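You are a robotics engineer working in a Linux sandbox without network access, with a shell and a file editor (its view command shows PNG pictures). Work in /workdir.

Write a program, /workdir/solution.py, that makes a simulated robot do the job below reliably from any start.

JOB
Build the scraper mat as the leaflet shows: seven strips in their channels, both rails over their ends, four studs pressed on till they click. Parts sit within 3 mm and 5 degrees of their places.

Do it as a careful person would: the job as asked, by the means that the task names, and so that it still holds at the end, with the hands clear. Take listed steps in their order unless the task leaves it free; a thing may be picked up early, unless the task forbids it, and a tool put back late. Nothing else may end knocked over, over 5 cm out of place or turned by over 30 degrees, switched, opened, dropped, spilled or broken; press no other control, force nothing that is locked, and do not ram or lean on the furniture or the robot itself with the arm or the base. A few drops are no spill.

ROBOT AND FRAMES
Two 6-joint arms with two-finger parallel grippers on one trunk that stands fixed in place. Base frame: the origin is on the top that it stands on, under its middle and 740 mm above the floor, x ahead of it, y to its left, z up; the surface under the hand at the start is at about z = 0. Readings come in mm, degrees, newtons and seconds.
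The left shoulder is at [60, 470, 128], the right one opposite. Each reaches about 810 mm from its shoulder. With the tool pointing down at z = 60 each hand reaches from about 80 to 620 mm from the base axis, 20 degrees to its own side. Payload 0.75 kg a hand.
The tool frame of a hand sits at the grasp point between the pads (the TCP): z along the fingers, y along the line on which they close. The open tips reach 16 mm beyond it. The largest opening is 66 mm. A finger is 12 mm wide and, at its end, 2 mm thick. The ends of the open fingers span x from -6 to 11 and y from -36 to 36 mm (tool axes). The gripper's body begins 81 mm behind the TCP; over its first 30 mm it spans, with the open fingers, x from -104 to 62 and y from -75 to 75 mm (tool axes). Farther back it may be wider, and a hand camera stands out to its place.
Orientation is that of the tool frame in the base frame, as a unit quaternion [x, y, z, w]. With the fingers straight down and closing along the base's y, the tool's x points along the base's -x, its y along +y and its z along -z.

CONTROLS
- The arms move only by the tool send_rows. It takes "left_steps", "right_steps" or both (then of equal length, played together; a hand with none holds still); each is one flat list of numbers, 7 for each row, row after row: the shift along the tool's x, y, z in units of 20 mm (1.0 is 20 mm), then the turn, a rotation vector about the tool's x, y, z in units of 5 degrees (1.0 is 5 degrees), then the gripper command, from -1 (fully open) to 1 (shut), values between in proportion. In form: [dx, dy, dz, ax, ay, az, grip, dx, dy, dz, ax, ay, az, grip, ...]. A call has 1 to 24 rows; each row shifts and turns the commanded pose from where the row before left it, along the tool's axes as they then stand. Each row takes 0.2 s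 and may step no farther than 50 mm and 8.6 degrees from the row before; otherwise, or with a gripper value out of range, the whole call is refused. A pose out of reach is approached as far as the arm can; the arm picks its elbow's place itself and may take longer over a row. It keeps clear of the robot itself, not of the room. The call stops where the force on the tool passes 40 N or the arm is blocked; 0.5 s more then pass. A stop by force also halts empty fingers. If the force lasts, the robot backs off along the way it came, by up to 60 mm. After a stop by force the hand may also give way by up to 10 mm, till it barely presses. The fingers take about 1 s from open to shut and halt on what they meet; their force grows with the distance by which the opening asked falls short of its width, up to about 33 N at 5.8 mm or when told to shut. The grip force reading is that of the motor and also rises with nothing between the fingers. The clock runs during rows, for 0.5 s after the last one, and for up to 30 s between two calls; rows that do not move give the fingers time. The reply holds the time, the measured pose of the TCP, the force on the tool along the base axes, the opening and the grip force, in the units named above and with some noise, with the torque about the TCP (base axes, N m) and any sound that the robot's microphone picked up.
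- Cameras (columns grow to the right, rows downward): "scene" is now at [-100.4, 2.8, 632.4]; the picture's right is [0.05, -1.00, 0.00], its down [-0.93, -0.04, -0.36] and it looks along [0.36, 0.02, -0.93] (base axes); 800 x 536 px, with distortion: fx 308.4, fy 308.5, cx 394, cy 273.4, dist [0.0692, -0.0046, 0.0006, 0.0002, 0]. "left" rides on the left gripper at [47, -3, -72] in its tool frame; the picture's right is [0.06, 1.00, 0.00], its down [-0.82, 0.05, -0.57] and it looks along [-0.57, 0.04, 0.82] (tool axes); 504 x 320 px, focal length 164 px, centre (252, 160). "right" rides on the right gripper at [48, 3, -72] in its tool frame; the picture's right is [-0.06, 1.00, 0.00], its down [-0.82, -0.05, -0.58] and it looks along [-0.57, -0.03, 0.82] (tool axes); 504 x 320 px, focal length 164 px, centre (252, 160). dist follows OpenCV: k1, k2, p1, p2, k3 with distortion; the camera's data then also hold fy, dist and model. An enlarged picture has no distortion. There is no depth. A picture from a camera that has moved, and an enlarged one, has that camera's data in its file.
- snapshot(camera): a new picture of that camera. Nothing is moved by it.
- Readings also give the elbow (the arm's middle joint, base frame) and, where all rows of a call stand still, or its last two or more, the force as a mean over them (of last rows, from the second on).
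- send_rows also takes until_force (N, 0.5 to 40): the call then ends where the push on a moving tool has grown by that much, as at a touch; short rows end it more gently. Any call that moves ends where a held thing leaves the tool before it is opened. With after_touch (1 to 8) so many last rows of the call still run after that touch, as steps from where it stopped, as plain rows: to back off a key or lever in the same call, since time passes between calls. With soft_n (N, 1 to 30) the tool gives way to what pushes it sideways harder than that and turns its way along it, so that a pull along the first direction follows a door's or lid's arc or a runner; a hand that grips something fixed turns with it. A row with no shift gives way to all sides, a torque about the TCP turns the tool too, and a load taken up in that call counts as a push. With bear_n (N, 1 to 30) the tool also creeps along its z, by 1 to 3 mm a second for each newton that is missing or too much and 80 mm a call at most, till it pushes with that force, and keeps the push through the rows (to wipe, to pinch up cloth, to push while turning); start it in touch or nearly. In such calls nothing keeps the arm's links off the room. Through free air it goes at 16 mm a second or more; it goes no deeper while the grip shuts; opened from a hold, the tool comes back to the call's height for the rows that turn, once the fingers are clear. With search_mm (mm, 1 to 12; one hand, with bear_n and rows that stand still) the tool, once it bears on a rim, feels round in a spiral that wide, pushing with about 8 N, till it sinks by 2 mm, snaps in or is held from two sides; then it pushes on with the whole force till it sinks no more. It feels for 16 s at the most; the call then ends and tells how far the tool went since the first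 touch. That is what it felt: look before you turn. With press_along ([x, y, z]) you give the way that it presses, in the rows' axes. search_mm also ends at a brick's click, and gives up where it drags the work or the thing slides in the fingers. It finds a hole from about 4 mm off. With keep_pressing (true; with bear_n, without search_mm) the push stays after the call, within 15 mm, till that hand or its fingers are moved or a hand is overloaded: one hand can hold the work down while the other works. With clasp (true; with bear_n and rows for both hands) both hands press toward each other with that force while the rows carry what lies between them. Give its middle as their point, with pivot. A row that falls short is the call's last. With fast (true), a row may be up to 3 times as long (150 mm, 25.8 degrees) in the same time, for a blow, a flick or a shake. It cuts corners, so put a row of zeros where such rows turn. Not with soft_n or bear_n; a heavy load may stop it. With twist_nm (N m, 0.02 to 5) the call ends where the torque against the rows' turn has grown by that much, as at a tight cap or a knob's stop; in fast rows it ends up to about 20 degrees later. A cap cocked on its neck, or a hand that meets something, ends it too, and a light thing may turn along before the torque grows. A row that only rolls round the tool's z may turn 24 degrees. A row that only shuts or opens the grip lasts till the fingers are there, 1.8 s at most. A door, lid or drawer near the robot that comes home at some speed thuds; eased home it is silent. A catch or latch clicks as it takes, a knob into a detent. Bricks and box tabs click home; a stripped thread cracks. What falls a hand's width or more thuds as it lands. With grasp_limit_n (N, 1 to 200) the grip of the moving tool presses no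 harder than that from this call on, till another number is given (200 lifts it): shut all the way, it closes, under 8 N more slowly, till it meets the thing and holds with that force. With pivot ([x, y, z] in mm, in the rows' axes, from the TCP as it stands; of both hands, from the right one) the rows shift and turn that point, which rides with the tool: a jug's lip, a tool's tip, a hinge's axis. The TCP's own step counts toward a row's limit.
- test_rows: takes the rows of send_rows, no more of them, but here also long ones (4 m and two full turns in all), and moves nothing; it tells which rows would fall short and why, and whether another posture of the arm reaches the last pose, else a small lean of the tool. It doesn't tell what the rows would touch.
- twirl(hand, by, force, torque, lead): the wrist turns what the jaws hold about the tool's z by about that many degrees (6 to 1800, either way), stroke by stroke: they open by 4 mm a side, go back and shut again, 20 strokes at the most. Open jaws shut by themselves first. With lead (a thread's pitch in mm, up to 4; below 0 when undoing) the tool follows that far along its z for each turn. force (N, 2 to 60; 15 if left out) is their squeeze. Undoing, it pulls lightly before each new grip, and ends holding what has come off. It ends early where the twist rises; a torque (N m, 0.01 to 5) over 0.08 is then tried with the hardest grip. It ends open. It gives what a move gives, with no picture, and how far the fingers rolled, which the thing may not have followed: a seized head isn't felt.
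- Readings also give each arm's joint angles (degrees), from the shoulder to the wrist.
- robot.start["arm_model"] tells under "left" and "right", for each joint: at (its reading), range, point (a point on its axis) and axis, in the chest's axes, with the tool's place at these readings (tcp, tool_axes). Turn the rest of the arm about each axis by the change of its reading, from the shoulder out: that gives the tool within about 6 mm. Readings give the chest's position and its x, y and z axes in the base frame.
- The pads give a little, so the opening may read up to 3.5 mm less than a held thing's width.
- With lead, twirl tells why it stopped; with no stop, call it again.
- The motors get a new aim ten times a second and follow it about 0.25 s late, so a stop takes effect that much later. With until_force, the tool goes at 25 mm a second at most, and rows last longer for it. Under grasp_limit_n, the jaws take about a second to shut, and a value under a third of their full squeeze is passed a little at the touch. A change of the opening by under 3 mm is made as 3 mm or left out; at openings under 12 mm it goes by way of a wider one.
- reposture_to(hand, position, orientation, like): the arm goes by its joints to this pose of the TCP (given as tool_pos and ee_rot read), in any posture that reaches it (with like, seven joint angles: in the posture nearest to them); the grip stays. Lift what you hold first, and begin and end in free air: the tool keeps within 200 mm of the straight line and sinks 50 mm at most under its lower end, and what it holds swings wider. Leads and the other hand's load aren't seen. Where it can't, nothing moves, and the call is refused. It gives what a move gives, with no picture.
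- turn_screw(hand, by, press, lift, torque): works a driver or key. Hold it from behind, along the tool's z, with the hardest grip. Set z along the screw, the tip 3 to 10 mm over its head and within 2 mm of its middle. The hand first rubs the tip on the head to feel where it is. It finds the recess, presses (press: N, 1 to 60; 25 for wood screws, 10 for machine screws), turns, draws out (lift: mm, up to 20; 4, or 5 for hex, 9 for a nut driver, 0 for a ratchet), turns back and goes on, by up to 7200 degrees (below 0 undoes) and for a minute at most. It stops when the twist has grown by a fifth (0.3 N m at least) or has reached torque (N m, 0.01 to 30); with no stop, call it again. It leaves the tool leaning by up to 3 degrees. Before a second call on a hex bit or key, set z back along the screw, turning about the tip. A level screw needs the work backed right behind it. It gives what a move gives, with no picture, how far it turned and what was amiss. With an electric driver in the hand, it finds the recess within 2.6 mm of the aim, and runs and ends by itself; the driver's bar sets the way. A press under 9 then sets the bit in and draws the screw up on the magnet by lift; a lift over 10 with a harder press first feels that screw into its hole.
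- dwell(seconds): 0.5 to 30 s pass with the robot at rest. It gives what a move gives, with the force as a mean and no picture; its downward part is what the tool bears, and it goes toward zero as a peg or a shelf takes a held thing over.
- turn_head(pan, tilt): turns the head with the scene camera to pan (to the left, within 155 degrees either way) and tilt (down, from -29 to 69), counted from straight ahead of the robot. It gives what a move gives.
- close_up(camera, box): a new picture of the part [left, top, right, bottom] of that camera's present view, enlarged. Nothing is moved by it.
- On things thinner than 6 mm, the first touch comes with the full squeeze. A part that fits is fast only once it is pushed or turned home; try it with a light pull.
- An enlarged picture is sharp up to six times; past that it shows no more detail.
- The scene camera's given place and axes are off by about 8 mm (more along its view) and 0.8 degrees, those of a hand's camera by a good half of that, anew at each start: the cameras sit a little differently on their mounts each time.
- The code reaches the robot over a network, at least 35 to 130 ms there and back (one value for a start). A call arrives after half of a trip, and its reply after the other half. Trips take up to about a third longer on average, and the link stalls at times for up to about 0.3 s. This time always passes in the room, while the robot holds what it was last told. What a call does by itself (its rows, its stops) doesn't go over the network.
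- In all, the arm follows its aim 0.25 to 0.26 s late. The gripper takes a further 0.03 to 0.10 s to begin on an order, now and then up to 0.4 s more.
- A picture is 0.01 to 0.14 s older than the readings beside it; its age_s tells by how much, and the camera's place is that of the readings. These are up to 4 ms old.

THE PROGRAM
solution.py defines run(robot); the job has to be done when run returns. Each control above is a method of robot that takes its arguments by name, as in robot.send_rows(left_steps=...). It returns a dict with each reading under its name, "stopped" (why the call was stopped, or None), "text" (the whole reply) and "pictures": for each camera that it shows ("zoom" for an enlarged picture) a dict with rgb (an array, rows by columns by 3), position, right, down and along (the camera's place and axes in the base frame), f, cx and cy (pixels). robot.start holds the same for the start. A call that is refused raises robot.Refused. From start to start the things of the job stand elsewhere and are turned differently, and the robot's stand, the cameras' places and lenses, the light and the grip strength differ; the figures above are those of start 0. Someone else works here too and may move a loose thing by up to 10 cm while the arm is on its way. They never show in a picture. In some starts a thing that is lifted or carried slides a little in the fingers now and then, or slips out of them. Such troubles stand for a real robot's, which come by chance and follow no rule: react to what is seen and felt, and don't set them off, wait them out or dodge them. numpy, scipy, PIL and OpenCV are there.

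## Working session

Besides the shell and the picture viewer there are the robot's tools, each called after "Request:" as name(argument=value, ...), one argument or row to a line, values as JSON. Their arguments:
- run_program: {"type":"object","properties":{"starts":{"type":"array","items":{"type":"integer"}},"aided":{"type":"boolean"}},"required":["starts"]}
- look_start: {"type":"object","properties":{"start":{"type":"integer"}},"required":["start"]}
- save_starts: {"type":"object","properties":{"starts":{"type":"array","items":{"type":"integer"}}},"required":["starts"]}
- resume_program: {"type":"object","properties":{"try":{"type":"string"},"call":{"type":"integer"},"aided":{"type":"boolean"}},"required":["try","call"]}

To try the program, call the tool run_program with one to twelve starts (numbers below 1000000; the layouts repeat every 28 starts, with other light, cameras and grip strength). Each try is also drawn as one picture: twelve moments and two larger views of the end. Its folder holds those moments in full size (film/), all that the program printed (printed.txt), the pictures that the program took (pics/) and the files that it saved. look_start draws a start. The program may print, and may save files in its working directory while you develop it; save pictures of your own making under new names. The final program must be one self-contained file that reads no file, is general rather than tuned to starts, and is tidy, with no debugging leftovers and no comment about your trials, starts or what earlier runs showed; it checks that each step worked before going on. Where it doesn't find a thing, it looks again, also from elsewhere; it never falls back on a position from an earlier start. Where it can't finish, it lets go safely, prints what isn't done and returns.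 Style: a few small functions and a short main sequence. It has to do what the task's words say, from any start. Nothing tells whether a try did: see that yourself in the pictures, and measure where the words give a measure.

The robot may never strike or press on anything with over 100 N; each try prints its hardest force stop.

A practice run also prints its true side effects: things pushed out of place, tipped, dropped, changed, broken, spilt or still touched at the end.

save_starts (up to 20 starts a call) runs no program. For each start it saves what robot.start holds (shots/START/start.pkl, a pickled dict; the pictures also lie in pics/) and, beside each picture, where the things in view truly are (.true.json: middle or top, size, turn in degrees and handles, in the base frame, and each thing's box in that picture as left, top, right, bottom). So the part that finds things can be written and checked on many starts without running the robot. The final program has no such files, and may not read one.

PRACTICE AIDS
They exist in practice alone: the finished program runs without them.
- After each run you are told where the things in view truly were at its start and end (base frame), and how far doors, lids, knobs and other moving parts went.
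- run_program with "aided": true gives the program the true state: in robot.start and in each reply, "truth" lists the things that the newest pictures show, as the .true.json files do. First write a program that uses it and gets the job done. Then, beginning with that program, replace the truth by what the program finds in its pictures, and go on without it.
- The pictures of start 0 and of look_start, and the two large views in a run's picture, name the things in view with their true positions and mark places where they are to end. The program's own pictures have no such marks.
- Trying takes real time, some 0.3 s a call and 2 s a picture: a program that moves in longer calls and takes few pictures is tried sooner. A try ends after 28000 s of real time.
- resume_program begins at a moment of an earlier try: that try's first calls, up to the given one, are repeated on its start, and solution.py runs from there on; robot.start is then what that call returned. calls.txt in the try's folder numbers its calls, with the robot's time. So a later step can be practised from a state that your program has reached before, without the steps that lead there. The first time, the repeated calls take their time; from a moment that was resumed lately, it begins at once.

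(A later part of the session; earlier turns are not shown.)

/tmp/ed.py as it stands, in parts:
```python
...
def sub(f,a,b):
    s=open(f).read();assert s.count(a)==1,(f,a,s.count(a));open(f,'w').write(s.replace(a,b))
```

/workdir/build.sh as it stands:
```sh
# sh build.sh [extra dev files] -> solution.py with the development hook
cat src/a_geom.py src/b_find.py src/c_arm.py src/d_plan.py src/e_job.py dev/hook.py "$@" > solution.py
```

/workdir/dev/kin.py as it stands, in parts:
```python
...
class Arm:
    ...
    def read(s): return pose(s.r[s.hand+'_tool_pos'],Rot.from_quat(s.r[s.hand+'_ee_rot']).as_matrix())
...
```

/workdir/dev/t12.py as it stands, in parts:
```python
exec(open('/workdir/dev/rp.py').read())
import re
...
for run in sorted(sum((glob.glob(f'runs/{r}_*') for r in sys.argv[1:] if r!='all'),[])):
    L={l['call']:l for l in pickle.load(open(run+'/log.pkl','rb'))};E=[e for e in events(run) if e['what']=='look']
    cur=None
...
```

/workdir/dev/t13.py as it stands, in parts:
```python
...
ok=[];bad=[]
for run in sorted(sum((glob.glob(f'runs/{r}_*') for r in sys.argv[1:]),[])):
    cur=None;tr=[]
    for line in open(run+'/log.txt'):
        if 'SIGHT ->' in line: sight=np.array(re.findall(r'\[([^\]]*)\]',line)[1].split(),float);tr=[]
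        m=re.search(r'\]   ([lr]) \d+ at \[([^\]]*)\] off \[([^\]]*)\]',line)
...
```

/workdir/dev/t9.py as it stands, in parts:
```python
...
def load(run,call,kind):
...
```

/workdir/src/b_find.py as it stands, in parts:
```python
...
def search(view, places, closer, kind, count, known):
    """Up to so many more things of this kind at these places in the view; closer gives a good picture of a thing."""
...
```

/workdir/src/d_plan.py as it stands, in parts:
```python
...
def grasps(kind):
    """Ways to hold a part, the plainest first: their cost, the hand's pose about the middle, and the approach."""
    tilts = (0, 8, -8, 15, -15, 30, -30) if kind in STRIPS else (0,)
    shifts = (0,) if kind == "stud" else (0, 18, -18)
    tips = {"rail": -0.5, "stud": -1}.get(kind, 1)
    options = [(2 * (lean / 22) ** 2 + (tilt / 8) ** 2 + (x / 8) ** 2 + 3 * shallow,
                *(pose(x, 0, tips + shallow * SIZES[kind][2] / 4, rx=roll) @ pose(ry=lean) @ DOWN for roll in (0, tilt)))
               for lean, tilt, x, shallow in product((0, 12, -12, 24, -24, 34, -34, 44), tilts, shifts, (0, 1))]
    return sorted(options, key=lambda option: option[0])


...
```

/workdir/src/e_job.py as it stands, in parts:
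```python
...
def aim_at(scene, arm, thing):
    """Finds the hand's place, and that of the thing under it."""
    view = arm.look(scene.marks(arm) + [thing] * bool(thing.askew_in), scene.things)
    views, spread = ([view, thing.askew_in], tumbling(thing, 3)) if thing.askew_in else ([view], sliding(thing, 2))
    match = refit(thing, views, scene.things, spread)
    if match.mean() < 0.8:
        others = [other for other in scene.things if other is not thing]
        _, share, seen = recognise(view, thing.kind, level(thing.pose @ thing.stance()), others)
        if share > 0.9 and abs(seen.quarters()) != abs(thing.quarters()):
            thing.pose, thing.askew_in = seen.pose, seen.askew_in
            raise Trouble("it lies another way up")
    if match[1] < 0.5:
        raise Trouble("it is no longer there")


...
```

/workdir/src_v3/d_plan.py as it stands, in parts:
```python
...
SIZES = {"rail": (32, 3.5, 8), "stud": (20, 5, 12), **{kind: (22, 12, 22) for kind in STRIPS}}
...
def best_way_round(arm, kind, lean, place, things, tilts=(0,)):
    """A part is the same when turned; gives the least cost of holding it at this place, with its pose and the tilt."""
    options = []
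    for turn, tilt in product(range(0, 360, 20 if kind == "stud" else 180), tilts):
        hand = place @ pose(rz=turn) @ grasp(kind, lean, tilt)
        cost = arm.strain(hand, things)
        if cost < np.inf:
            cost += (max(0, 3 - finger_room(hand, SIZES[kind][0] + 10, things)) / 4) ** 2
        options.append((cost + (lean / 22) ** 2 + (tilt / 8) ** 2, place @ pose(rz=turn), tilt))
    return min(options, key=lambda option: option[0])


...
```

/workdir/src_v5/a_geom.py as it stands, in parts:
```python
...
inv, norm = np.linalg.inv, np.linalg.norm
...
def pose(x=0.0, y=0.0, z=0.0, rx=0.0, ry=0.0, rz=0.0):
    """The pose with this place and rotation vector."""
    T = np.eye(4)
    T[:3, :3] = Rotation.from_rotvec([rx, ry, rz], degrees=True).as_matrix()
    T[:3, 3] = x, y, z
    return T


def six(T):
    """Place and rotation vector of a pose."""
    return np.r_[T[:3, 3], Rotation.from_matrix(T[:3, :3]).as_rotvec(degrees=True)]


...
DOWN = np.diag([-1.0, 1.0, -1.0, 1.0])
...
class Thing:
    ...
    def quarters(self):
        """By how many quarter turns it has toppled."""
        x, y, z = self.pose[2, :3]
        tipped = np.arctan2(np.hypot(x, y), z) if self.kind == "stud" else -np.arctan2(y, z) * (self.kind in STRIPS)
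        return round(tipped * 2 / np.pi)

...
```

```bash
cd /workdir; show(){ awk -F'[][]' -v a=$2 -v b=$3 '$2>=a && $2<=b' runs/$1/log.txt | cut -c1-${4:-170}; }; show 020_start183 325 332 | sed 's/dq \[[^]]*\]//' | tail -14; echo ...; show 020_start183 364 425 | grep -v "refit \(bed\|stud\|leaf\)" | grep -v "learn . 1 " | sed 's/dq \[[^]]*\]//' | cut -c1-150
```

```text
[327]   refit stud match 1.00 1.00 moved [-0.11 -0.16 -0.    0.    0.   -0.  ] at [ 461.3 -168.1    0.    -0.    -0.     0.3]
[327]   refit stud match 1.00 1.00 moved [-0.28 -0.15 -0.   -0.   -0.   -0.  ] at [ 195.4 -228.8    0.     0.     0.     1.3]
[327]   refit stud match 1.00 1.00 moved [-0.44 -0.2  -0.   -0.   -0.   -0.  ] at [ 150.1 -208.2    0.     0.     0.     0.5]
[327] PICK right rail [ 459.4 -357.7    4.     0.     0.    -3.2] q0  cost 6.5 hold [  0.    0.   -0.5   0.  -24.    0. ] goal [241.9  98.9  12.    0.   -0.   89.3]
[328]   r 14 at [ 460.5 -359.4   65.1] off [ 1.1 -1.8 -0.4] [-0.3  0.3 -0.2]  F [-1.1 -0.9  3.5] gap 52.9 0.0 t 390.8
[329]   learn r 200 match 1.00 1.00 121 shift [ 1.  -0.3 -0.2] [-0.11 -0.05  0.19] 
[329]   learn r 1 match 1.00 1.00 120 shift [ 0.5 -0.  -0.2] [-0.    0.01  0.01] 
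[329]   refit rail match 1.00 1.00 moved [-0.13  0.    0.   -0.   -0.   -0.01] at [ 459.3 -357.7   -0.     0.     0.    -3.2]
[330]   r 3 at [ 457.3 -357.5   21. ] off [ 1.3 -0.1  1.2] [ 0.1 -0.3 -0.2]  F [ 1.8 -0.4  6.6] gap 52.9 0.1 t 392.1
[331]   learn r 200 match 0.00 0.00 129 shift [0. 0. 0.] [-0. -0.  0.] 
[331] TROUBLE in pick the hand's camera doesn't show what it should
[331] TROUBLE in bring the hand's camera doesn't show what it should
[331] RECOVER
[332]   r 7 at [ 457.5 -356.6   84.8] off [ 0.2  0.9 -0.2] [ 0.5 -0.1  0.4]  F [ 0.1  0.3 -8.4] gap 52.9 0.1 t 394.3
...
[364] STOPPED stopped in row 4 (right hand): the held thing left the tool; the commanded pose is now the measured one
[364] TEXT stopped in row 4 (right hand): the held thing left the tool; the commanded pose is now the measured one
[364]   r 8 at [265.8  97.2  59.7] off [0. 0. 0.] [-0.  0.  0.]  F [ -6.9 -18.   -4.3] gap 0.0 21.4 t 437.1
[364] TROUBLE in thread_on stopped in row 4 (right hand): the held thing left the tool; the commanded pose is now the measured one
[364] TROUBLE in bring stopped in row 4 (right hand): the held thing left the tool; the commanded pose is now the measured one
[364] RECOVER
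[365]   r 1 at [265.6  97.7  60.8] off [-0.2  0.5  1.1] [0.1 0.1 0. ]  F [-0.2 -1.  -7.2] gap 10.1 0.0 t 437.9
[366]   r 7 at [267.2  94.3 125.5] off [ 1.7  1.  15.2] [ 1.8 -0.9  0.1]  F [ -9.7 -24.9  -6.2] gap 10.1 0.1 t 440.1
[367]   r 1 at [266.4  93.4 135.6] off [-0.8 -0.9  0.1] [-0.1  0.2 -0.1]  F [ -9.5 -25.2  -7.7] gap 10.1 0.0 t 441.0
[370]   r 27 at [ 299.5 -469.8  276.8] off [-0.5  0.3 -3.2] [ 0.1 -0.1  0.4]  F [-7.8  1.2 -8.1] gap 10.1 0.0 t 448.9
[371]   refit rail match 0.40 0.68 moved [ 0.92  4.29 -0.   -0.    0.    0.01] at [237.7  99.9  12.    0.   -0.   89.3]
[371]   refit rail match 0.67 0.80 moved [  0.46  -1.19  -2.26 -18.33   2.14  -0.67] at [243.2  99.4   9.7 -16.1 -12.6  87.8]
[371] SEATED rail False
[371] BRING rail 3
[373]   recognise rail [292. 104. -90.] -> 4.1 0.78 rail [278.2 100.   30.   13.3 -13.5 -90.3] q0 askew
[374]   recognise rail [265.8 100.2  89.2] -> 2.2 0.65 rail [241.2 101.2  26.6  24.6  24.8  86.4] q0 askew
[375]   recognise rail [528. 752.   0.] -> 0.0 0.00
[376]   recognise rail [488. 752.  -3.] -> 0.0 0.00
[377]   recognise rail [-140. -572.    0.] -> 0.0 0.00
[378]   recognise rail [ 224. -760.  -30.] -> 0.0 0.00
[379]   recognise rail [ 756. -332.  -90.] -> 0.0 0.00
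[380]   recognise rail [ -52. -608.  -30.] -> 0.0 0.00
[381]   recognise rail [584. 856. -57.] -> 0.0 0.00
[381] PICK left rail [278.2 100.   30.   13.3 -13.5 -90.3] q0 askew cost 4.2 hold [ 0.   0.  -0.5  0.   0.   0. ] goal [242.   98.9  12.    0.    0.  
[382]   l 19 at [281.5 103.4  88.2] off [ 3.2  3.4 -3.3] [0.4 0.5 0.7]  F [-4.2 12.4 -0.4] gap 44.3 0.1 t 456.9
[383]   learn l 200 match 0.87 0.94 661 shift [-0.9  0.1 -1.2] [-0.15 -0.19  0.26] 
[383]   refit rail match 0.66 0.93 moved [ 0.03 -0.05 -0.11 -0.68  0.17  0.05] at [279.3 100.   26.1  12.9 -12.8 -90.3]
[383]   recognise rail [278.2 100.  -90.9] -> 5.5 0.99 rail [277.2 103.6  32.7  -0.7   0.8 -90.9] q0 askew
[384]   l 2 at [276.2  98.1  47.3] off [ 0.1 -1.9  1.2] [-0.1 -0.  -0.2]  F [ 1.5 -2.   5.5] gap 44.3 0.3 t 458.4
[385]   learn l 200 match 0.76 0.95 659 shift [ 0.  -0.2  0.7] [-0.05  0.03  0.07] 
[385]   refit rail match 0.63 0.93 moved [ 0.03  0.08 -0.34  0.14 -0.08 -0.02] at [279.5  99.9  25.8  13.  -13.  -90.3]
[385]   recognise rail [278.4  99.9 -91. ] -> 5.7 1.00 rail [277.2 102.1  31.9  -0.2   0.4 -90.8] q0 askew
[386]   l 4 at [278.2  99.6  29.3] off [-0.3 -0.4  0.2] [-0.   0.  -0.4]  F [ 0.9 -3.8  5.2] gap 44.3 0.1 t 460.2
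[387]   l 1 at [276.9  99.4  27.6] off [-1.4 -0.1 -1.7] [0.1 0.2 0.2]  F [-1.9 -4.1 10.6] gap 31.9 27.7 t 461.4
[388]   l 5 at [277.3 100.8  73.8] off [ 0.4  1.3 -3.8] [ 0.2 -0.1  0.5]  F [ 0.4  1.5 -9.7] gap 31.9 27.9 t 463.0
[388] PICK -> [-0.5  0.   1.   0.   0.   0. ]
[389]   l 4 at [284.4  97.7  66.4] off [-0.8 -0.2  1.9] [ 0.3 -0.2 -0.8]  F [-7.5 13.7 -3.4] gap 31.9 27.8 t 464.6
[389] SIGHT
[391]   learn l 200 match 0.77 0.99 335 shift [-1.1 -0.3 -0.4] [-0.08  0.17  0.11] [ 0.  0. -0.  0. -0.  0.]
[391]   learn l 100 match 0.48 0.98 117 shift [0. 0. 0.] [-0. -0.  0.] [ 0.6  0.1 -0.6 -0.  -1.   0.1]
[391]   learn l 100 match 0.52 0.66 96 shift [0.2 0.  0.2] [ 0.06  0.07 -0.05] [-0.4  0.   0.4 -0.1  0.4 -0.1]
[391]   learn l 100 match 0.57 0.98 117 shift [0. 0. 0.] [ 0.  0. -0.] [ 4.6  0.1 -1.5 -0.1 -0.4  0.1]
[391]   learn l 100 match 0.52 0.62 96 shift [0.  0.  0.1] [ 0.06  0.02 -0.04] [-4.5 -0.   1.3 -0.5  0.2 -0.1]
[391] TROUBLE in sight the part doesn't show in the fingers
[391] TROUBLE in bring the part doesn't show in the fingers
[391] RECOVER
[392]   l 2 at [284.   97.6  82.4] off [ 0.5  0.2 -2.6] [0.  0.3 0.2]  F [-0.2  0.  -9.8] gap 31.9 27.9 t 466.1
[393] PUT_DOWN [277.6 100.   25.2  12.8 -12.7 -90.5]
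[394]   l 4 at [276.4  99.2  80. ] off [-0.3 -0.4  2.1] [-0.4  0.3  0.7]  F [  6.8 -14.7  -1.1] gap 31.9 28.3 t 468.4
[395]   learn l 200 match 0.78 0.98 448 shift [1.  0.3 0.6] [ 0.02 -0.17 -0.  ] [ 0.  0. -0. -0. -0.  0.]
[396]   learn l 100 match 0.56 0.98 117 shift [ 0. -0.  0.] [ 0.01  0.01 -0.  ] [ 0.5 -0.  -0.5 -0.  -0.2  0.1]
[396]   learn l 100 match 0.70 0.47 80 shift [0. 0. 0.] [ 0.02  0.01 -0.03] [-0.5 -0.   0.3  0.   0.3 -0.1]
[397]   l 5 at [276.4  99.1  37.1] off [-0.2 -0.5  1. ] [-0.1 -0.2  0. ]  F [ 0.8 -2.9  4.2] gap 31.9 28.2 t 470.4
[398]   l 3 at [276.8  99.2  27.7] off [ 0.3 -0.4  1.5] [-0.3  0.  -0.4]  F [-1.1 -1.8 11. ] gap 31.9 28.4 t 471.6
[399]   l 1 at [276.9  99.   26.9] off [ 0.  -0.2 -0.7] [ 0.1  0.  -0.4]  F [ 0.1 -2.1 -0.8] gap 42.0 0.1 t 472.9
[400]   l 6 at [269.2 100.5  75.4] off [-0.1  1.6 -0.7] [-0.   0.1  0. ]  F [ 1.1  1.2 -8.7] gap 42.0 0.0 t 474.7
[401]   l 20 at [300.3 470.  280. ] off [ 0.3  0.1 -0. ] [ 0.3 -0.1 -0.1]  F [-9.  -1.2 -9.2] gap 42.0 0.0 t 479.6
[402]   refit rail match 0.40 0.63 moved [ 1.59  4.29 -0.   -0.    0.    0.  ] at [237.8 100.5  12.    0.   -0.   89.3]
[402]   refit rail match 0.75 0.76 moved [  0.91  -0.83  -1.86 -17.5    2.9   -0.91] at [242.9  99.8  10.1 -16.  -11.3  87.6]
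[402] SEATED rail False
[402] BRING rail 4
[404]   recognise rail [292. 104. -90.] -> 4.1 0.78 rail [276.1  98.9  30.3  12.9 -12.7 -90.5] q0 askew
[405]   recognise rail [277.9  99.5 -91.5] -> 4.3 0.79 rail [275.1  99.   31.8  11.8 -12.9 -90.9] q0 askew
[406]   recognise rail [528. 752.   0.] -> 0.0 0.00
[407]   recognise rail [488. 752.  -3.] -> 0.0 0.00
[408]   recognise rail [-140. -572.    0.] -> 0.0 0.00
[409]   recognise rail [ 224. -760.  -30.] -> 0.0 0.00
[410]   recognise rail [ 756. -332.  -90.] -> 0.0 0.00
[411]   recognise rail [ -64. -600.  -30.] -> 0.0 0.00
[412]   recognise rail [588. 844.  87.] -> 0.0 0.00
[412] PICK left rail [275.1  99.   31.8  11.8 -12.9 -90.9] q0 askew cost 6.9 hold [  0.    0.   -0.5   0.  -12.    0. ] goal [242.   98.9  12.    0.  
[413]   l 19 at [276.  100.3  94.5] off [0.7 1.2 1.1] [-0.2  0.1  0.7]  F [-4.5 11.5 -2.4] gap 47.0 0.1 t 488.6
[414]   learn l 200 match 0.90 0.97 649 shift [-0.6 -0.6 -0.2] [-0.17 -0.38 -0.11] 
[414]   refit rail match 0.67 0.92 moved [ 0.06  0.17 -0.61  0.13  0.71  0.19] at [276.5  98.9  27.4  12.4 -12.4 -90.6]
[414]   recognise rail [275.5  98.9 -91.2] -> 5.7 1.00 rail [274.8 102.5  32.2  -0.2   0.1 -91.2] q0 askew
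[415]   l 3 at [274.3  99.1  49. ] off [ 0.8 -1.5  1.7] [-0.1 -0.  -0.2]  F [ 1.9 -2.3  5.5] gap 47.0 0.1 t 490.1
[416]   learn l 200 match 0.93 0.97 656 shift [ 0.3 -0.2  0.1] [0.02 0.08 0.14] 
[416]   refit rail match 0.64 0.92 moved [ 0.04  0.19 -0.7   0.15 -0.09 -0.02] at [276.9  98.9  26.8  12.5 -12.6 -90.6]
[416]   recognise rail [275.8  98.9 -91.2] -> 5.7 1.00 rail [275.  101.3  31.6  -0.8   0.9 -91.1] q0 askew
[417]   l 4 at [275.7  98.2  30.7] off [-0.2 -0.7  0.5] [ 0.   0.1 -0.3]  F [-0.6 -3.4  5.8] gap 47.0 0.1 t 492.0
[418]   l 1 at [276.2  98.4  30.5] off [ 0.4  0.2 -0.1] [-0.  -0.2  0.4]  F [-1.9  0.9  6.6] gap 31.7 27.9 t 493.5
[419]   l 6 at [275.1 100.1  76.3] off [-1.1  1.7 -4.2] [ 0.5  0.1 -0.1]  F [-0.3 -0.2 -9.6] gap 31.7 27.7 t 495.3
[419] PICK -> [-0.5  0.  -0.3  0.   0.   0. ]
[420]   l 5 at [286.6  98.7  66.3] off [1.4 0.8 0.6] [ 0.2 -0.6  0.1]  F [-8.3 11.7 -3.7] gap 31.7 28.1 t 497.0
[420] SIGHT
[422]   learn l 200 match 0.89 0.86 378 shift [-1.  -0.6  0.7] [-0.14  0.14 -0.09] [-0.  0.  0.  0.  0.  0.]
[422]   learn l 100 match 0.91 0.93 118 shift [0. 0. 0.] [ 0. -0. -0.] [ 1.   0.   0.8  0.  -0.9  0.2]
[422]   learn l 100 match 0.96 0.46 97 shift [0.4 0.1 0.4] [ 0.06  0.15 -0.05] [-0.3  0.1  0.7 -0.   0.3 -0.1]
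[422] SIGHT -> [-63.9  -0.4  65.2  -0.2  -0.6 -90. ] grip [-0.2  0.2 -2.3 -0.  11.4  0.1]
[422] THREAD_ON
[423]   l 9 at [242.4  98.3  39.5] off [ 0.5 -0.9  0.2] [0.  0.  0.5]  F [  7.3 -13.6  -3.4] gap 31.7 28.1 t 499.8
[423] SIGHT
[425]   learn l 100 match 0.97 0.99 120 shift [0. 0. 0.] [ 0.01  0.   -0.01] [ 0.2 -0.   0.   0.  -0.2  0.1]
[425]   learn l 100 match 0.99 0.64 76 shift [1.7 0.  0.7] [-0.04 -0.1  -0.02] [-0.2  0.   0.2 -0.1  0.1 -0. ]
[425] SIGHT -> [-105.8   -0.9   38.1   -0.1   -0.   -89.5] grip [-0.2  0.2 -2.1 -0.1 11.3  0.2]
```

```bash
cd /workdir; cat > dev/t14.py <<'E'
exec(open('/workdir/dev/rp.py').read())
import re
out={}
for run in sorted(sum((glob.glob(f'runs/{r}_*') for r in sys.argv[1:]),[])):
    L={l['call']:l for l in pickle.load(open(run+'/log.pkl','rb'))}
    lines=open(run+'/log.txt').readlines();on=False;zs=[];prev=None
    for line in lines:
        c=int(line[1:line.index(']')])
        if ' PICK ' in line and '->' not in line: kind=line.split()[3]
        if line.endswith('THREAD_ON\n'): on=True;zs=[];n=0
        if on and 'SIGHT ->' in line:
            v=np.array(re.findall(r'\[([^\]]*)\]',line)[1].split(),float);dz=L[max(k for k in L if k<=c)]['hand'][2,3]-v[2];n+=1
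            if n>1 and n%2==1: zs.append(round(low,1))
            if n%2==0: low=99
        if on and n and n%2==0 and c in L and re.search(r'\]   [lr] \d+ at',line): low=min(low,L[c]['hand'][2,3]-dz);lean=np.degrees(np.arccos(-L[c]['hand'][2,2]))
        if on and ('THREAD_ON ->' in line or 'TROUBLE in thread' in line):
            on=False
            if n>1: out.setdefault((kind,int(round(lean/12))*12),[]).append(' '.join('%.1f'%z for z in zs+[low])+('!' if 'TROUBLE' in line else ''))
for k in sorted(out): print(k,len(out[k]),' | '.join(out[k]))
E
python3 dev/t14.py 019 020; grep -E "^\[3(3[3-9]|4[0-4])\] (PICK|  recognise)" runs/020_start183/log.txt | cut -c1-120
```

```text
('rail', 0) 16 19.2 | 22.4 | 20.5 | 19.9 | 25.6 20.1 | 18.6 | 21.4 | 23.9 20.7 | 19.3 | 18.9 | 16.7 | 20.9 | 24.8 24.4 26.2 26.3 19.7 | 17.6 | 20.4 | 20.9
('rail', 12) 14 20.1 | 20.6 | 21.2 | 18.0 | 23.4 20.0 | 22.3 | 20.1 | 20.8 | 21.0 | 22.9 | 25.8 24.6 21.2 | 19.2 | 19.5 | 21.3
('rail', 24) 17 27.5 23.0 27.7 22.9 | 22.2 | 26.0 22.7 | 22.3 | 20.9 | 23.3 26.0 26.0 26.5 26.9! | 26.8 20.0 | 21.4 | 21.4 | 23.0 | 26.1 21.5 | 27.0 20.4 | 21.1 | 23.5 22.3 | 23.6 25.7 24.1 25.4 25.8! | 22.3 | 21.6
('stud', 0) 41 20.8 | 17.0 | 21.9 | 22.0 | 21.5 | 18.2 | 22.0 | 19.0 | 20.0 | 19.7 | 19.0 | 20.4 | 20.8 | 17.8 | 18.1 | 18.0 | 18.3 | 22.5 | 18.4 | 20.2 | 18.3 | 20.2 | 17.8 | 18.2 | 21.0 | 17.9 | 21.3 | 17.5 | 20.7 | 25.3 24.3 19.9 | 18.3 | 19.1 | 21.5 | 21.8 | 18.4 | 22.7 | 18.3 | 16.7 | 20.2 | 18.7 | 21.5
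('stud', 12) 23 20.7 | 19.5 | 20.8 | 23.4 | 21.4 | 20.5 | 18.7 | 21.0 | 20.3 | 20.0 | 22.3 | 22.8 | 22.2 | 21.0 | 22.1 | 20.3 | 25.1 24.1 24.2 22.4 | 22.8 | 22.0 | 23.8 21.5 | 20.8 | 19.7 | 19.3
('stud', 24) 26 19.7 | 20.1 | 22.7 | 22.9 19.6 20.5 | 18.7 | 24.6 20.8 | 19.5 | 18.9 | 20.8 | 19.1 | 21.0 | 21.6 | 20.9 | 21.0 | 19.1 | 21.7 | 22.9 | 23.2 18.4 | 17.8 | 23.6 22.4 22.5 | 21.7 | 26.3 23.7 | 20.5 | 20.4 | 21.4 | 19.6
[337]   recognise rail [ 416. -412.   -3.] -> 7.8 1.00 rail [ 414.3 -410.7    4.     0.     0.    -3.2] q0 
[337] PICK right rail [ 414.3 -410.7    4.     0.     0.    -3.2] q0  cost 6.9 hold [  0.    0.   -0.5   0.  -12.    0. 
```

```bash
cd /workdir; cat > /tmp/e.py <<'E'
exec(open('/tmp/ed.py').read())
B,C,D,J='src/b_find.py','src/c_arm.py','src/d_plan.py','src/e_job.py'
sub(D,'''    options = [(2 * (lean / 22) ** 2 + (tilt / 8) ** 2 + (x / 8) ** 2 + 3 * shallow,
                *(pose(x, 0, tips + shallow * SIZES[kind][2] / 4, rx=roll) @ pose(ry=lean) @ DOWN for roll in (0, tilt)))
               for lean, tilt, x, shallow in product((0, 12, -12, 24, -24, 34, -34, 44), tilts, shifts, (0, 1))]
''','''    options = []
    for lean, tilt, x, shallow in product((0, 12, -12, 24, -24, 34, -34, 44), tilts, shifts, (0, 1)):
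        height = tips + shallow * SIZES[kind][2] / 4 + abs(lean) / 20       # a leaning tip's corner reaches lower
        options.append((2 * (lean / 22) ** 2 + (tilt / 8) ** 2 + (x / 8) ** 2 + 3 * shallow,
                        *(pose(x, 0, height, rx=roll) @ pose(ry=lean) @ DOWN for roll in (0, tilt))))
''')
sub(J,'''        if share > 0.9 and abs(seen.quarters()) != abs(thing.quarters()):
''','''        if share > 0.9 and norm(six(inv(thing.pose) @ seen.pose)[3:]) < 25:
            thing.pose, match = seen.pose, (share, share)
        elif share > 0.9 and abs(seen.quarters()) != abs(thing.quarters()):
''')
E
python3 /tmp/e.py; sh build.sh; python3 dev/t8.py 13
```

```text
13 17s greR12s:6@150,80 +L:0 redL:0 redR:6@150,0 +L:0 bruL:0 bruL:1 greL:0 greR12s:1 raiL12:3 raiR24:7 stuL:1 stuR:5@130,0 +L:0 stuR12:2 stuR:0
```

Request:
run_program(
  starts=[184,185,186,188,189,192,194,196,197,200,209,223],
)

```text
start 184: the program ran to its end; ended at 790 s after 681 calls; force stops 0; side effects: none; picture: runs/021_start184/film.png
truly, at the start (base frame, mm): grey felt strip middle [329.0, -162.0, 11.0], turned -97.0 degrees; black brush strip middle [273.0, 287.0, 11.0], turned 87.0 degrees; red felt strip middle [419.0, 414.0, 11.0], turned 85.0 degrees; green felt strip middle [524.0, -263.0, 11.0], turned 102.0 degrees; red felt strip middle [338.0, -87.0, 11.0], turned -91.0 degrees; black brush strip middle [340.0, 465.0, 11.0], turned -90.0 degrees; grey felt strip middle [421.0, 348.0, 11.0], turned -94.0 degrees; locking rail middle [349.0, 554.0, 4.0], turned 169.0 degrees; locking rail middle [147.0, -94.0, 4.0], turned 102.0 degrees; yellow press stud middle [473.0, -144.0, 6.0], turned 80.0 degrees; yellow press stud middle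 [318.0, -240.0, 6.0], turned -80.0 degrees; yellow press stud middle [558.0, -175.0, 6.0], turned -91.0 degrees; yellow press stud middle [225.0, -309.0, 6.0], turned -40.0 degrees; rubber mat bed middle [345.0, 100.0, 14.0], turned -90.0 degrees; leaflet middle [617.0, 81.0, 133.0], turned -89.0 degrees
truly, at the end (base frame, mm): grey felt strip middle [344.0, -7.0, 16.0], turned -90.0 degrees; black brush strip middle [344.0, 30.0, 16.0], turned 90.0 degrees; red felt strip middle [345.0, 137.0, 16.0], turned 90.0 degrees; green felt strip middle [346.0, 101.0, 16.0], turned -90.0 degrees; red felt strip middle [345.0, 65.0, 16.0], turned 90.0 degrees; black brush strip middle [344.0, 174.0, 16.0], turned -90.0 degrees; grey felt strip middle [344.0, 209.0, 16.0], turned -90.0 degrees; locking rail middle [237.0, 101.0, 16.0], turned 90.0 degrees; locking rail middle [453.0, 102.0, 16.0], turned 90.0 degrees; yellow press stud middle [453.0, -37.0, 26.0], turned 79.0 degrees; yellow press stud middle [453.0, 239.0, 26.0], turned -137.0 degrees; yellow press stud middle [237.0, -36.0, 26.0], turned -3.0 degrees; yellow press stud middle [237.0, 240.0, 26.0], turned -98.0 degrees
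red: it is no longer there

start 185: the program ran to its end; ended at 740 s after 584 calls; force stops 0; side effects: none; picture: runs/021_start185/film.png
truly, at the start (base frame, mm): grey felt strip middle [383.0, -162.0, 11.0], turned -95.0 degrees; black brush strip middle [366.0, 290.0, 11.0], turned -88.0 degrees; red felt strip middle [364.0, 408.0, 11.0], turned -94.0 degrees; green felt strip middle [380.0, -217.0, 11.0], turned -88.0 degrees; red felt strip middle [264.0, -100.0, 11.0], turned -88.0 degrees; black brush strip middle [389.0, 473.0, 11.0], turned -86.0 degrees; grey felt strip middle [394.0, 348.0, 11.0], turned -88.0 degrees; locking rail middle [399.0, 562.0, 4.0], turned -15.0 degrees; locking rail middle [366.0, -458.0, 4.0], turned 6.0 degrees; yellow press stud middle [229.0, -285.0, 6.0], turned 122.0 degrees; yellow press stud middle [166.0, -304.0, 6.0], turned 163.0 degrees; yellow press stud middle [156.0, -255.0, 6.0], turned -68.0 degrees; yellow press stud middle [96.0, -70.0, 6.0], turned -112.0 degrees; rubber mat bed middle [345.0, 100.0, 14.0], turned -90.0 degrees; leaflet middle [617.0, 89.0, 133.0], turned -90.0 degrees
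truly, at the end (base frame, mm): grey felt strip middle [345.0, -7.0, 16.0], turned -90.0 degrees; black brush strip middle [345.0, 29.0, 16.0], turned -90.0 degrees; red felt strip middle [346.0, 137.0, 16.0], turned -90.0 degrees; green felt strip middle [347.0, 101.0, 16.0], turned 90.0 degrees; red felt strip middle [346.0, 65.0, 16.0], turned 90.0 degrees; black brush strip middle [345.0, 172.0, 16.0], turned -90.0 degrees; grey felt strip middle [346.0, 209.0, 16.0], turned -90.0 degrees; locking rail middle [454.0, 101.0, 16.0], turned -90.0 degrees; locking rail middle [238.0, 100.0, 16.0], turned 90.0 degrees; yellow press stud middle [454.0, -37.0, 26.0], turned 154.0 degrees; yellow press stud middle [238.0, -37.0, 26.0], turned 149.0 degrees; yellow press stud middle [238.0, 239.0, 26.0], turned -37.0 degrees; yellow press stud middle [454.0, 239.0, 26.0], turned -143.0 degrees

start 186: the program ran to its end; ended at 649 s after 541 calls; force stops 1, the hardest at 40 N; side effects: none; picture: runs/021_start186/film.png
truly, at the start (base frame, mm): grey felt strip middle [374.0, -151.0, 11.0], turned -84.0 degrees; black brush strip middle [384.0, 297.0, 11.0], turned -92.0 degrees; red felt strip middle [315.0, 408.0, 11.0], turned -90.0 degrees; green felt strip middle [180.0, -212.0, 11.0], turned -90.0 degrees; red felt strip middle [356.0, -92.0, 11.0], turned -91.0 degrees; black brush strip middle [368.0, 482.0, 11.0], turned -103.0 degrees; grey felt strip middle [321.0, 353.0, 11.0], turned -95.0 degrees; locking rail middle [290.0, 566.0, 4.0], turned -3.0 degrees; locking rail middle [406.0, -393.0, 4.0], turned -149.0 degrees; yellow press stud middle [175.0, -54.0, 6.0], turned 3.0 degrees; yellow press stud middle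 [440.0, -249.0, 6.0], turned 119.0 degrees; yellow press stud middle [116.0, -40.0, 6.0], turned -138.0 degrees; yellow press stud middle [83.0, -307.0, 6.0], turned -50.0 degrees; rubber mat bed middle [345.0, 100.0, 14.0], turned -90.0 degrees; leaflet middle [616.0, 86.0, 133.0], turned -89.0 degrees
truly, at the end (base frame, mm): grey felt strip middle [344.0, -7.0, 16.0], turned -90.0 degrees; black brush strip middle [344.0, 30.0, 16.0], turned -90.0 degrees; red felt strip middle [344.0, 137.0, 16.0], turned -90.0 degrees; green felt strip middle [345.0, 102.0, 16.0], turned 90.0 degrees; red felt strip middle [345.0, 66.0, 16.0], turned 90.0 degrees; black brush strip middle [344.0, 173.0, 16.0], turned -90.0 degrees; grey felt strip middle [344.0, 210.0, 16.0], turned -90.0 degrees; locking rail middle [453.0, 102.0, 16.0], turned -90.0 degrees; locking rail middle [236.0, 102.0, 16.0], turned -90.0 degrees; yellow press stud middle [236.0, 239.0, 26.0], turned 3.0 degrees; yellow press stud middle [453.0, -36.0, 26.0], turned 145.0 degrees; yellow press stud middle [452.0, 240.0, 26.0], turned -168.0 degrees; yellow press stud middle [237.0, -37.0, 26.0], turned -75.0 degrees
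stud: stopped in row 3 (right hand): the force on the tool passed its limit at 40 N (the readings are from after the stop); the commanded pose is now the measured one

start 188: the program ran to its end; ended at 645 s after 541 calls; force stops 0; side effects: none; picture: runs/021_start188/film.png
truly, at the start (base frame, mm): grey felt strip middle [303.0, -159.0, 11.0], turned -86.0 degrees; black brush strip middle [239.0, 285.0, 11.0], turned -91.0 degrees; red felt strip middle [286.0, 409.0, 11.0], turned -83.0 degrees; green felt strip middle [332.0, -227.0, 11.0], turned -89.0 degrees; red felt strip middle [166.0, -106.0, 11.0], turned -93.0 degrees; black brush strip middle [290.0, 465.0, 11.0], turned -90.0 degrees; grey felt strip middle [249.0, 350.0, 11.0], turned -87.0 degrees; locking rail middle [398.0, 602.0, 4.0], turned 145.0 degrees; locking rail middle [402.0, -311.0, 4.0], turned 180.0 degrees; yellow press stud middle [103.0, -20.0, 6.0], turned 87.0 degrees; yellow press stud middle [437.0, -91.0, 6.0], turned 8.0 degrees; yellow press stud middle [96.0, -251.0, 6.0], turned -143.0 degrees; yellow press stud middle [214.0, -273.0, 6.0], turned 153.0 degrees; rubber mat bed middle [295.0, 100.0, 14.0], turned -90.0 degrees; leaflet middle [572.0, 122.0, 133.0], turned -90.0 degrees
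truly, at the end (base frame, mm): grey felt strip middle [294.0, -6.0, 16.0], turned -90.0 degrees; black brush strip middle [294.0, 31.0, 16.0], turned -90.0 degrees; red felt strip middle [294.0, 138.0, 16.0], turned -90.0 degrees; green felt strip middle [295.0, 102.0, 16.0], turned 90.0 degrees; red felt strip middle [294.0, 67.0, 16.0], turned 90.0 degrees; black brush strip middle [294.0, 175.0, 16.0], turned -90.0 degrees; grey felt strip middle [294.0, 211.0, 16.0], turned -90.0 degrees; locking rail middle [403.0, 102.0, 16.0], turned 90.0 degrees; locking rail middle [187.0, 102.0, 16.0], turned -90.0 degrees; yellow press stud middle [402.0, 240.0, 26.0], turned 57.0 degrees; yellow press stud middle [187.0, -36.0, 26.0], turned 1.0 degrees; yellow press stud middle [186.0, 240.0, 26.0], turned -173.0 degrees; yellow press stud middle [403.0, -36.0, 26.0], turned 154.0 degrees

start 189: the program ran to its end; ended at 725 s after 563 calls; force stops 0; side effects: none; picture: runs/021_start189/film.png
truly, at the start (base frame, mm): grey felt strip middle [528.0, -216.0, 11.0], turned 91.0 degrees; black brush strip middle [206.0, 258.0, 11.0], turned 92.0 degrees; red felt strip middle [363.0, 363.0, 11.0], turned -92.0 degrees; green felt strip middle [340.0, -260.0, 11.0], turned -90.0 degrees; red felt strip middle [350.0, -170.0, 11.0], turned -92.0 degrees; black brush strip middle [372.0, 426.0, 11.0], turned -91.0 degrees; grey felt strip middle [353.0, 307.0, 11.0], turned -92.0 degrees; locking rail middle [295.0, 530.0, 4.0], turned -17.0 degrees; locking rail middle [300.0, -470.0, 4.0], turned 132.0 degrees; yellow press stud middle [328.0, -214.0, 6.0], turned -82.0 degrees; yellow press stud middle [132.0, -32.0, 6.0], turned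 -155.0 degrees; yellow press stud middle [102.0, -170.0, 6.0], turned -156.0 degrees; yellow press stud middle [471.0, -321.0, 6.0], turned -112.0 degrees; rubber mat bed middle [345.0, 50.0, 14.0], turned -90.0 degrees; leaflet middle [598.0, 33.0, 133.0], turned -86.0 degrees
truly, at the end (base frame, mm): grey felt strip middle [345.0, -57.0, 16.0], turned 90.0 degrees; black brush strip middle [345.0, -21.0, 16.0], turned -90.0 degrees; red felt strip middle [345.0, 87.0, 16.0], turned -90.0 degrees; green felt strip middle [344.0, 51.0, 16.0], turned 90.0 degrees; red felt strip middle [345.0, 14.0, 16.0], turned 90.0 degrees; black brush strip middle [344.0, 122.0, 16.0], turned -90.0 degrees; grey felt strip middle [344.0, 159.0, 16.0], turned -90.0 degrees; locking rail middle [453.0, 51.0, 16.0], turned -90.0 degrees; locking rail middle [238.0, 50.0, 16.0], turned -90.0 degrees; yellow press stud middle [237.0, -88.0, 26.0], turned -56.0 degrees; yellow press stud middle [453.0, 189.0, 26.0], turned 113.0 degrees; yellow press stud middle [237.0, 188.0, 26.0], turned -125.0 degrees; yellow press stud middle [453.0, -87.0, 26.0], turned -112.0 degrees
rail: stopped in row 15 (left hand): the held thing left the tool; the commanded pose is now the measured one

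start 192: the program ran to its end; ended at 680 s after 580 calls; force stops 1, the hardest at 40 N; side effects: none; picture: runs/021_start192/film.png
truly, at the start (base frame, mm): grey felt strip middle [345.0, -143.0, 11.0], turned -92.0 degrees; black brush strip middle [316.0, 291.0, 11.0], turned -89.0 degrees; red felt strip middle [472.0, 477.0, 11.0], turned -89.0 degrees; green felt strip middle [353.0, -222.0, 11.0], turned -91.0 degrees; red felt strip middle [351.0, -90.0, 11.0], turned -89.0 degrees; black brush strip middle [399.0, 622.0, 11.0], turned -82.0 degrees; grey felt strip middle [254.0, 346.0, 11.0], turned 89.0 degrees; locking rail middle [360.0, 525.0, 4.0], turned 0.0 degrees; locking rail middle [213.0, -305.0, 4.0], turned -175.0 degrees; yellow press stud middle [171.0, -209.0, 6.0], turned 100.0 degrees; yellow press stud middle [152.0, 60.0, 6.0], turned -149.0 degrees; yellow press stud middle [100.0, -71.0, 6.0], turned -132.0 degrees; yellow press stud middle [106.0, -145.0, 6.0], turned -156.0 degrees; rubber mat bed middle [345.0, 100.0, 14.0], turned -90.0 degrees; leaflet middle [618.0, 175.0, 133.0], turned -93.0 degrees
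truly, at the end (base frame, mm): grey felt strip middle [345.0, -6.0, 16.0], turned -90.0 degrees; black brush strip middle [345.0, 30.0, 16.0], turned -90.0 degrees; red felt strip middle [345.0, 138.0, 16.0], turned -90.0 degrees; green felt strip middle [346.0, 102.0, 16.0], turned 90.0 degrees; red felt strip middle [345.0, 66.0, 16.0], turned 90.0 degrees; black brush strip middle [344.0, 174.0, 16.0], turned -90.0 degrees; grey felt strip middle [344.0, 210.0, 16.0], turned 90.0 degrees; locking rail middle [453.0, 103.0, 16.0], turned -90.0 degrees; locking rail middle [237.0, 102.0, 16.0], turned -90.0 degrees; yellow press stud middle [237.0, -36.0, 26.0], turned 95.0 degrees; yellow press stud middle [453.0, 240.0, 26.0], turned -119.0 degrees; yellow press stud middle [237.0, 240.0, 26.0], turned -131.0 degrees; yellow press stud middle [453.0, -36.0, 26.0], turned -152.0 degrees
stud: stopped in row 3 (right hand): the force on the tool passed its limit at 40 N (the readings are from after the stop); the commanded pose is now the measured one

start 194: the program ran to its end; ended at 742 s after 604 calls; force stops 0; side effects: none; picture: runs/021_start194/film.png
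truly, at the start (base frame, mm): grey felt strip middle [343.0, -258.0, 11.0], turned -85.0 degrees; black brush strip middle [326.0, 191.0, 11.0], turned -85.0 degrees; red felt strip middle [278.0, 543.0, 11.0], turned -70.0 degrees; green felt strip middle [395.0, -314.0, 11.0], turned -92.0 degrees; red felt strip middle [364.0, -192.0, 11.0], turned -96.0 degrees; black brush strip middle [278.0, 372.0, 11.0], turned -87.0 degrees; grey felt strip middle [305.0, 256.0, 11.0], turned -86.0 degrees; locking rail middle [378.0, 436.0, 4.0], turned 0.0 degrees; locking rail middle [396.0, -511.0, 4.0], turned -180.0 degrees; yellow press stud middle [101.0, -184.0, 6.0], turned -176.0 degrees; yellow press stud middle [292.0, -402.0, 6.0], turned 58.0 degrees; yellow press stud middle [445.0, -363.0, 6.0], turned 154.0 degrees; yellow press stud middle [131.0, -286.0, 6.0], turned -138.0 degrees; rubber mat bed middle [345.0, 0.0, 14.0], turned -90.0 degrees; leaflet middle [610.0, 78.0, 133.0], turned -86.0 degrees
truly, at the end (base frame, mm): grey felt strip middle [344.0, -107.0, 16.0], turned -90.0 degrees; black brush strip middle [343.0, -71.0, 16.0], turned 90.0 degrees; red felt strip middle [343.0, 37.0, 16.0], turned -90.0 degrees; green felt strip middle [344.0, 1.0, 16.0], turned -90.0 degrees; red felt strip middle [343.0, -35.0, 16.0], turned -90.0 degrees; black brush strip middle [343.0, 73.0, 16.0], turned -90.0 degrees; grey felt strip middle [343.0, 109.0, 16.0], turned -90.0 degrees; locking rail middle [451.0, 1.0, 16.0], turned 90.0 degrees; locking rail middle [236.0, 1.0, 16.0], turned -90.0 degrees; yellow press stud middle [235.0, 139.0, 26.0], turned -147.0 degrees; yellow press stud middle [451.0, 140.0, 26.0], turned 146.0 degrees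; yellow press stud middle [236.0, -137.0, 26.0], turned -176.0 degrees; yellow press stud middle [452.0, -136.0, 26.0], turned -144.0 degrees
green: it is no longer there

start 196: the program ran to its end; ended at 715 s after 589 calls; force stops 0; side effects: none; picture: runs/021_start196/film.png
truly, at the start (base frame, mm): grey felt strip middle [260.0, -206.0, 11.0], turned -95.0 degrees; black brush strip middle [333.0, 242.0, 11.0], turned -92.0 degrees; red felt strip middle [254.0, 373.0, 11.0], turned -91.0 degrees; green felt strip middle [249.0, -296.0, 11.0], turned -86.0 degrees; red felt strip middle [189.0, -147.0, 11.0], turned 95.0 degrees; black brush strip middle [290.0, 415.0, 11.0], turned -90.0 degrees; grey felt strip middle [393.0, 316.0, 11.0], turned 95.0 degrees; locking rail middle [402.0, 476.0, 4.0], turned 1.0 degrees; locking rail middle [318.0, -382.0, 4.0], turned 179.0 degrees; yellow press stud middle [447.0, -157.0, 6.0], turned -105.0 degrees; yellow press stud middle [511.0, -267.0, 6.0], turned -166.0 degrees; yellow press stud middle [-4.0, -198.0, 6.0], turned 75.0 degrees; yellow press stud middle [453.0, -252.0, 6.0], turned -100.0 degrees; rubber mat bed middle [295.0, 50.0, 14.0], turned -90.0 degrees; leaflet middle [579.0, 50.0, 133.0], turned -90.0 degrees
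truly, at the end (base frame, mm): grey felt strip middle [294.0, -57.0, 16.0], turned -90.0 degrees; black brush strip middle [294.0, -21.0, 16.0], turned -90.0 degrees; red felt strip middle [294.0, 87.0, 16.0], turned -90.0 degrees; green felt strip middle [295.0, 51.0, 16.0], turned 90.0 degrees; red felt strip middle [295.0, 15.0, 16.0], turned 90.0 degrees; black brush strip middle [294.0, 123.0, 16.0], turned -90.0 degrees; grey felt strip middle [294.0, 159.0, 16.0], turned 90.0 degrees; locking rail middle [402.0, 51.0, 16.0], turned -90.0 degrees; locking rail middle [186.0, 51.0, 16.0], turned -90.0 degrees; yellow press stud middle [187.0, -87.0, 26.0], turned -105.0 degrees; yellow press stud middle [187.0, 189.0, 26.0], turned -117.0 degrees; yellow press stud middle [403.0, 189.0, 26.0], turned 45.0 degrees; yellow press stud middle [403.0, -87.0, 26.0], turned -45.0 degrees
red: stopped in row 5 (left hand): the held thing left the tool; the commanded pose is now the measured one

start 197: the program ran to its end; ended at 689 s after 586 calls; force stops 0; side effects: none; picture: runs/021_start197/film.png
truly, at the start (base frame, mm): grey felt strip middle [396.0, -258.0, 11.0], turned -86.0 degrees; black brush strip middle [324.0, 231.0, 11.0], turned -83.0 degrees; red felt strip middle [368.0, 558.0, 11.0], turned 111.0 degrees; green felt strip middle [293.0, -355.0, 11.0], turned -92.0 degrees; red felt strip middle [273.0, -192.0, 11.0], turned -88.0 degrees; black brush strip middle [340.0, 372.0, 11.0], turned -93.0 degrees; grey felt strip middle [361.0, 300.0, 11.0], turned -96.0 degrees; locking rail middle [352.0, 436.0, 4.0], turned -176.0 degrees; locking rail middle [320.0, -473.0, 4.0], turned -16.0 degrees; yellow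 press stud middle [123.0, -142.0, 6.0], turned -44.0 degrees; yellow press stud middle [588.0, -340.0, 6.0], turned 33.0 degrees; yellow press stud middle [448.0, -195.0, 6.0], turned 63.0 degrees; yellow press stud middle [209.0, -263.0, 6.0], turned 37.0 degrees; rubber mat bed middle [345.0, 0.0, 14.0], turned -90.0 degrees; leaflet middle [606.0, 48.0, 133.0], turned -87.0 degrees
truly, at the end (base frame, mm): grey felt strip middle [345.0, -109.0, 16.0], turned -90.0 degrees; black brush strip middle [345.0, -73.0, 16.0], turned 90.0 degrees; red felt strip middle [345.0, 35.0, 16.0], turned 90.0 degrees; green felt strip middle [346.0, -1.0, 16.0], turned -90.0 degrees; red felt strip middle [345.0, -37.0, 16.0], turned -90.0 degrees; black brush strip middle [346.0, 71.0, 16.0], turned -90.0 degrees; grey felt strip middle [346.0, 107.0, 16.0], turned -90.0 degrees; locking rail middle [237.0, 0.0, 16.0], turned 90.0 degrees; locking rail middle [454.0, -1.0, 16.0], turned -90.0 degrees; yellow press stud middle [453.0, 137.0, 26.0], turned 17.0 degrees; yellow press stud middle [237.0, 137.0, 26.0], turned 93.0 degrees; yellow press stud middle [237.0, -139.0, 26.0], turned 37.0 degrees; yellow press stud middle [453.0, -139.0, 26.0], turned 37.0 degrees

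start 200: the program ran to its end; ended at 805 s after 657 calls; force stops 0; side effects: none; picture: runs/021_start200/film.png
truly, at the start (base frame, mm): grey felt strip middle [365.0, -111.0, 11.0], turned -85.0 degrees; black brush strip middle [315.0, 291.0, 11.0], turned -88.0 degrees; red felt strip middle [340.0, 410.0, 11.0], turned -90.0 degrees; green felt strip middle [339.0, -220.0, 11.0], turned -84.0 degrees; red felt strip middle [122.0, -172.0, 11.0], turned 38.0 degrees; black brush strip middle [349.0, 472.0, 11.0], turned -88.0 degrees; grey felt strip middle [334.0, 355.0, 11.0], turned -96.0 degrees; locking rail middle [374.0, 595.0, 4.0], turned -31.0 degrees; locking rail middle [416.0, -297.0, 4.0], turned 2.0 degrees; yellow press stud middle [127.0, 50.0, 6.0], turned -147.0 degrees; yellow press stud middle [605.0, -134.0, 6.0], turned -41.0 degrees; yellow press stud middle [485.0, -181.0, 6.0], turned -4.0 degrees; yellow press stud middle [307.0, -428.0, 6.0], turned 159.0 degrees; rubber mat bed middle [345.0, 100.0, 14.0], turned -90.0 degrees; leaflet middle [608.0, 215.0, 133.0], turned -85.0 degrees
truly, at the end (base frame, mm): grey felt strip middle [345.0, -7.0, 16.0], turned -90.0 degrees; black brush strip middle [345.0, 30.0, 16.0], turned -90.0 degrees; red felt strip middle [346.0, 137.0, 16.0], turned -90.0 degrees; green felt strip middle [346.0, 102.0, 16.0], turned 90.0 degrees; red felt strip middle [345.0, 65.0, 16.0], turned 90.0 degrees; black brush strip middle [345.0, 173.0, 16.0], turned -90.0 degrees; grey felt strip middle [345.0, 210.0, 16.0], turned -90.0 degrees; locking rail middle [454.0, 101.0, 16.0], turned -90.0 degrees; locking rail middle [237.0, 102.0, 16.0], turned 90.0 degrees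; yellow press stud middle [453.0, 239.0, 26.0], turned -84.0 degrees; yellow press stud middle [237.0, -37.0, 26.0], turned 28.0 degrees; yellow press stud middle [453.0, -37.0, 26.0], turned 29.0 degrees; yellow press stud middle [237.0, 239.0, 26.0], turned -83.0 degrees
grey: stopped in row 5 (left hand): the held thing left the tool; the commanded pose is now the measured one
stud: the hand's camera doesn't show what it should

start 209: the program ran to its end; ended at 758 s after 635 calls; force stops 1, the hardest at 40 N; side effects: none; picture: runs/021_start209/film.png
truly, at the start (base frame, mm): grey felt strip middle [389.0, -157.0, 11.0], turned -86.0 degrees; black brush strip middle [370.0, 298.0, 11.0], turned -80.0 degrees; red felt strip middle [339.0, 416.0, 11.0], turned -91.0 degrees; green felt strip middle [273.0, -243.0, 11.0], turned -93.0 degrees; red felt strip middle [247.0, -88.0, 11.0], turned -91.0 degrees; black brush strip middle [432.0, 488.0, 11.0], turned -85.0 degrees; grey felt strip middle [359.0, 364.0, 11.0], turned -90.0 degrees; locking rail middle [421.0, 604.0, 4.0], turned -156.0 degrees; locking rail middle [583.0, -303.0, 4.0], turned -86.0 degrees; yellow press stud middle [429.0, -304.0, 6.0], turned -70.0 degrees; yellow press stud middle [95.0, 74.0, 6.0], turned -78.0 degrees; yellow press stud middle [194.0, -187.0, 6.0], turned 123.0 degrees; yellow press stud middle [523.0, -388.0, 6.0], turned -84.0 degrees; rubber mat bed middle [345.0, 100.0, 14.0], turned -90.0 degrees; leaflet middle [622.0, 102.0, 133.0], turned -90.0 degrees
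truly, at the end (base frame, mm): grey felt strip middle [345.0, -6.0, 16.0], turned -90.0 degrees; black brush strip middle [345.0, 30.0, 16.0], turned -90.0 degrees; red felt strip middle [345.0, 138.0, 16.0], turned -90.0 degrees; green felt strip middle [346.0, 102.0, 16.0], turned 90.0 degrees; red felt strip middle [345.0, 66.0, 16.0], turned 90.0 degrees; black brush strip middle [346.0, 173.0, 16.0], turned -90.0 degrees; grey felt strip middle [345.0, 210.0, 16.0], turned -90.0 degrees; locking rail middle [453.0, 102.0, 16.0], turned 90.0 degrees; locking rail middle [237.0, 102.0, 16.0], turned -90.0 degrees; yellow press stud middle [453.0, -36.0, 26.0], turned -37.0 degrees; yellow press stud middle [453.0, 240.0, 26.0], turned -47.0 degrees; yellow press stud middle [237.0, 240.0, 26.0], turned -176.0 degrees; yellow press stud middle [237.0, -36.0, 26.0], turned -17.0 degrees
green: it is no longer there
stud: stopped in row 3 (right hand): the force on the tool passed its limit at 40 N (the readings are from after the stop); the commanded pose is now the measured one

start 223: the program ran to its end; ended at 756 s after 598 calls; force stops 0; side effects: none; picture: runs/021_start223/film.png
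truly, at the start (base frame, mm): grey felt strip middle [337.0, -251.0, 11.0], turned -92.0 degrees; black brush strip middle [350.0, 199.0, 11.0], turned -89.0 degrees; red felt strip middle [326.0, 308.0, 11.0], turned -91.0 degrees; green felt strip middle [446.0, -482.0, 11.0], turned -110.0 degrees; red felt strip middle [346.0, -198.0, 11.0], turned -88.0 degrees; black brush strip middle [420.0, 383.0, 11.0], turned 91.0 degrees; grey felt strip middle [339.0, 248.0, 11.0], turned -90.0 degrees; locking rail middle [389.0, 515.0, 4.0], turned 1.0 degrees; locking rail middle [523.0, -334.0, 4.0], turned 179.0 degrees; yellow press stud middle [331.0, -380.0, 6.0], turned -89.0 degrees; yellow press stud middle [177.0, -271.0, 6.0], turned -32.0 degrees; yellow press stud middle [297.0, -308.0, 6.0], turned -47.0 degrees; yellow press stud middle [190.0, -334.0, 6.0], turned 36.0 degrees
truly, at the end (base frame, mm): grey felt strip middle [344.0, -109.0, 16.0], turned -90.0 degrees; black brush strip middle [343.0, -73.0, 16.0], turned 90.0 degrees; red felt strip middle [344.0, 35.0, 16.0], turned -90.0 degrees; green felt strip middle [344.0, -2.0, 16.0], turned -90.0 degrees; red felt strip middle [343.0, -37.0, 16.0], turned -90.0 degrees; black brush strip middle [344.0, 71.0, 16.0], turned 90.0 degrees; grey felt strip middle [344.0, 107.0, 16.0], turned -90.0 degrees; locking rail middle [235.0, 0.0, 16.0], turned -90.0 degrees; locking rail middle [452.0, -2.0, 16.0], turned -90.0 degrees; yellow press stud middle [453.0, 136.0, 26.0], turned -26.0 degrees; yellow press stud middle [235.0, -139.0, 26.0], turned -34.0 degrees; yellow press stud middle [451.0, -140.0, 26.0], turned 10.0 degrees; yellow press stud middle [237.0, 137.0, 26.0], turned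 -24.0 degrees
brush: it is no longer there
```

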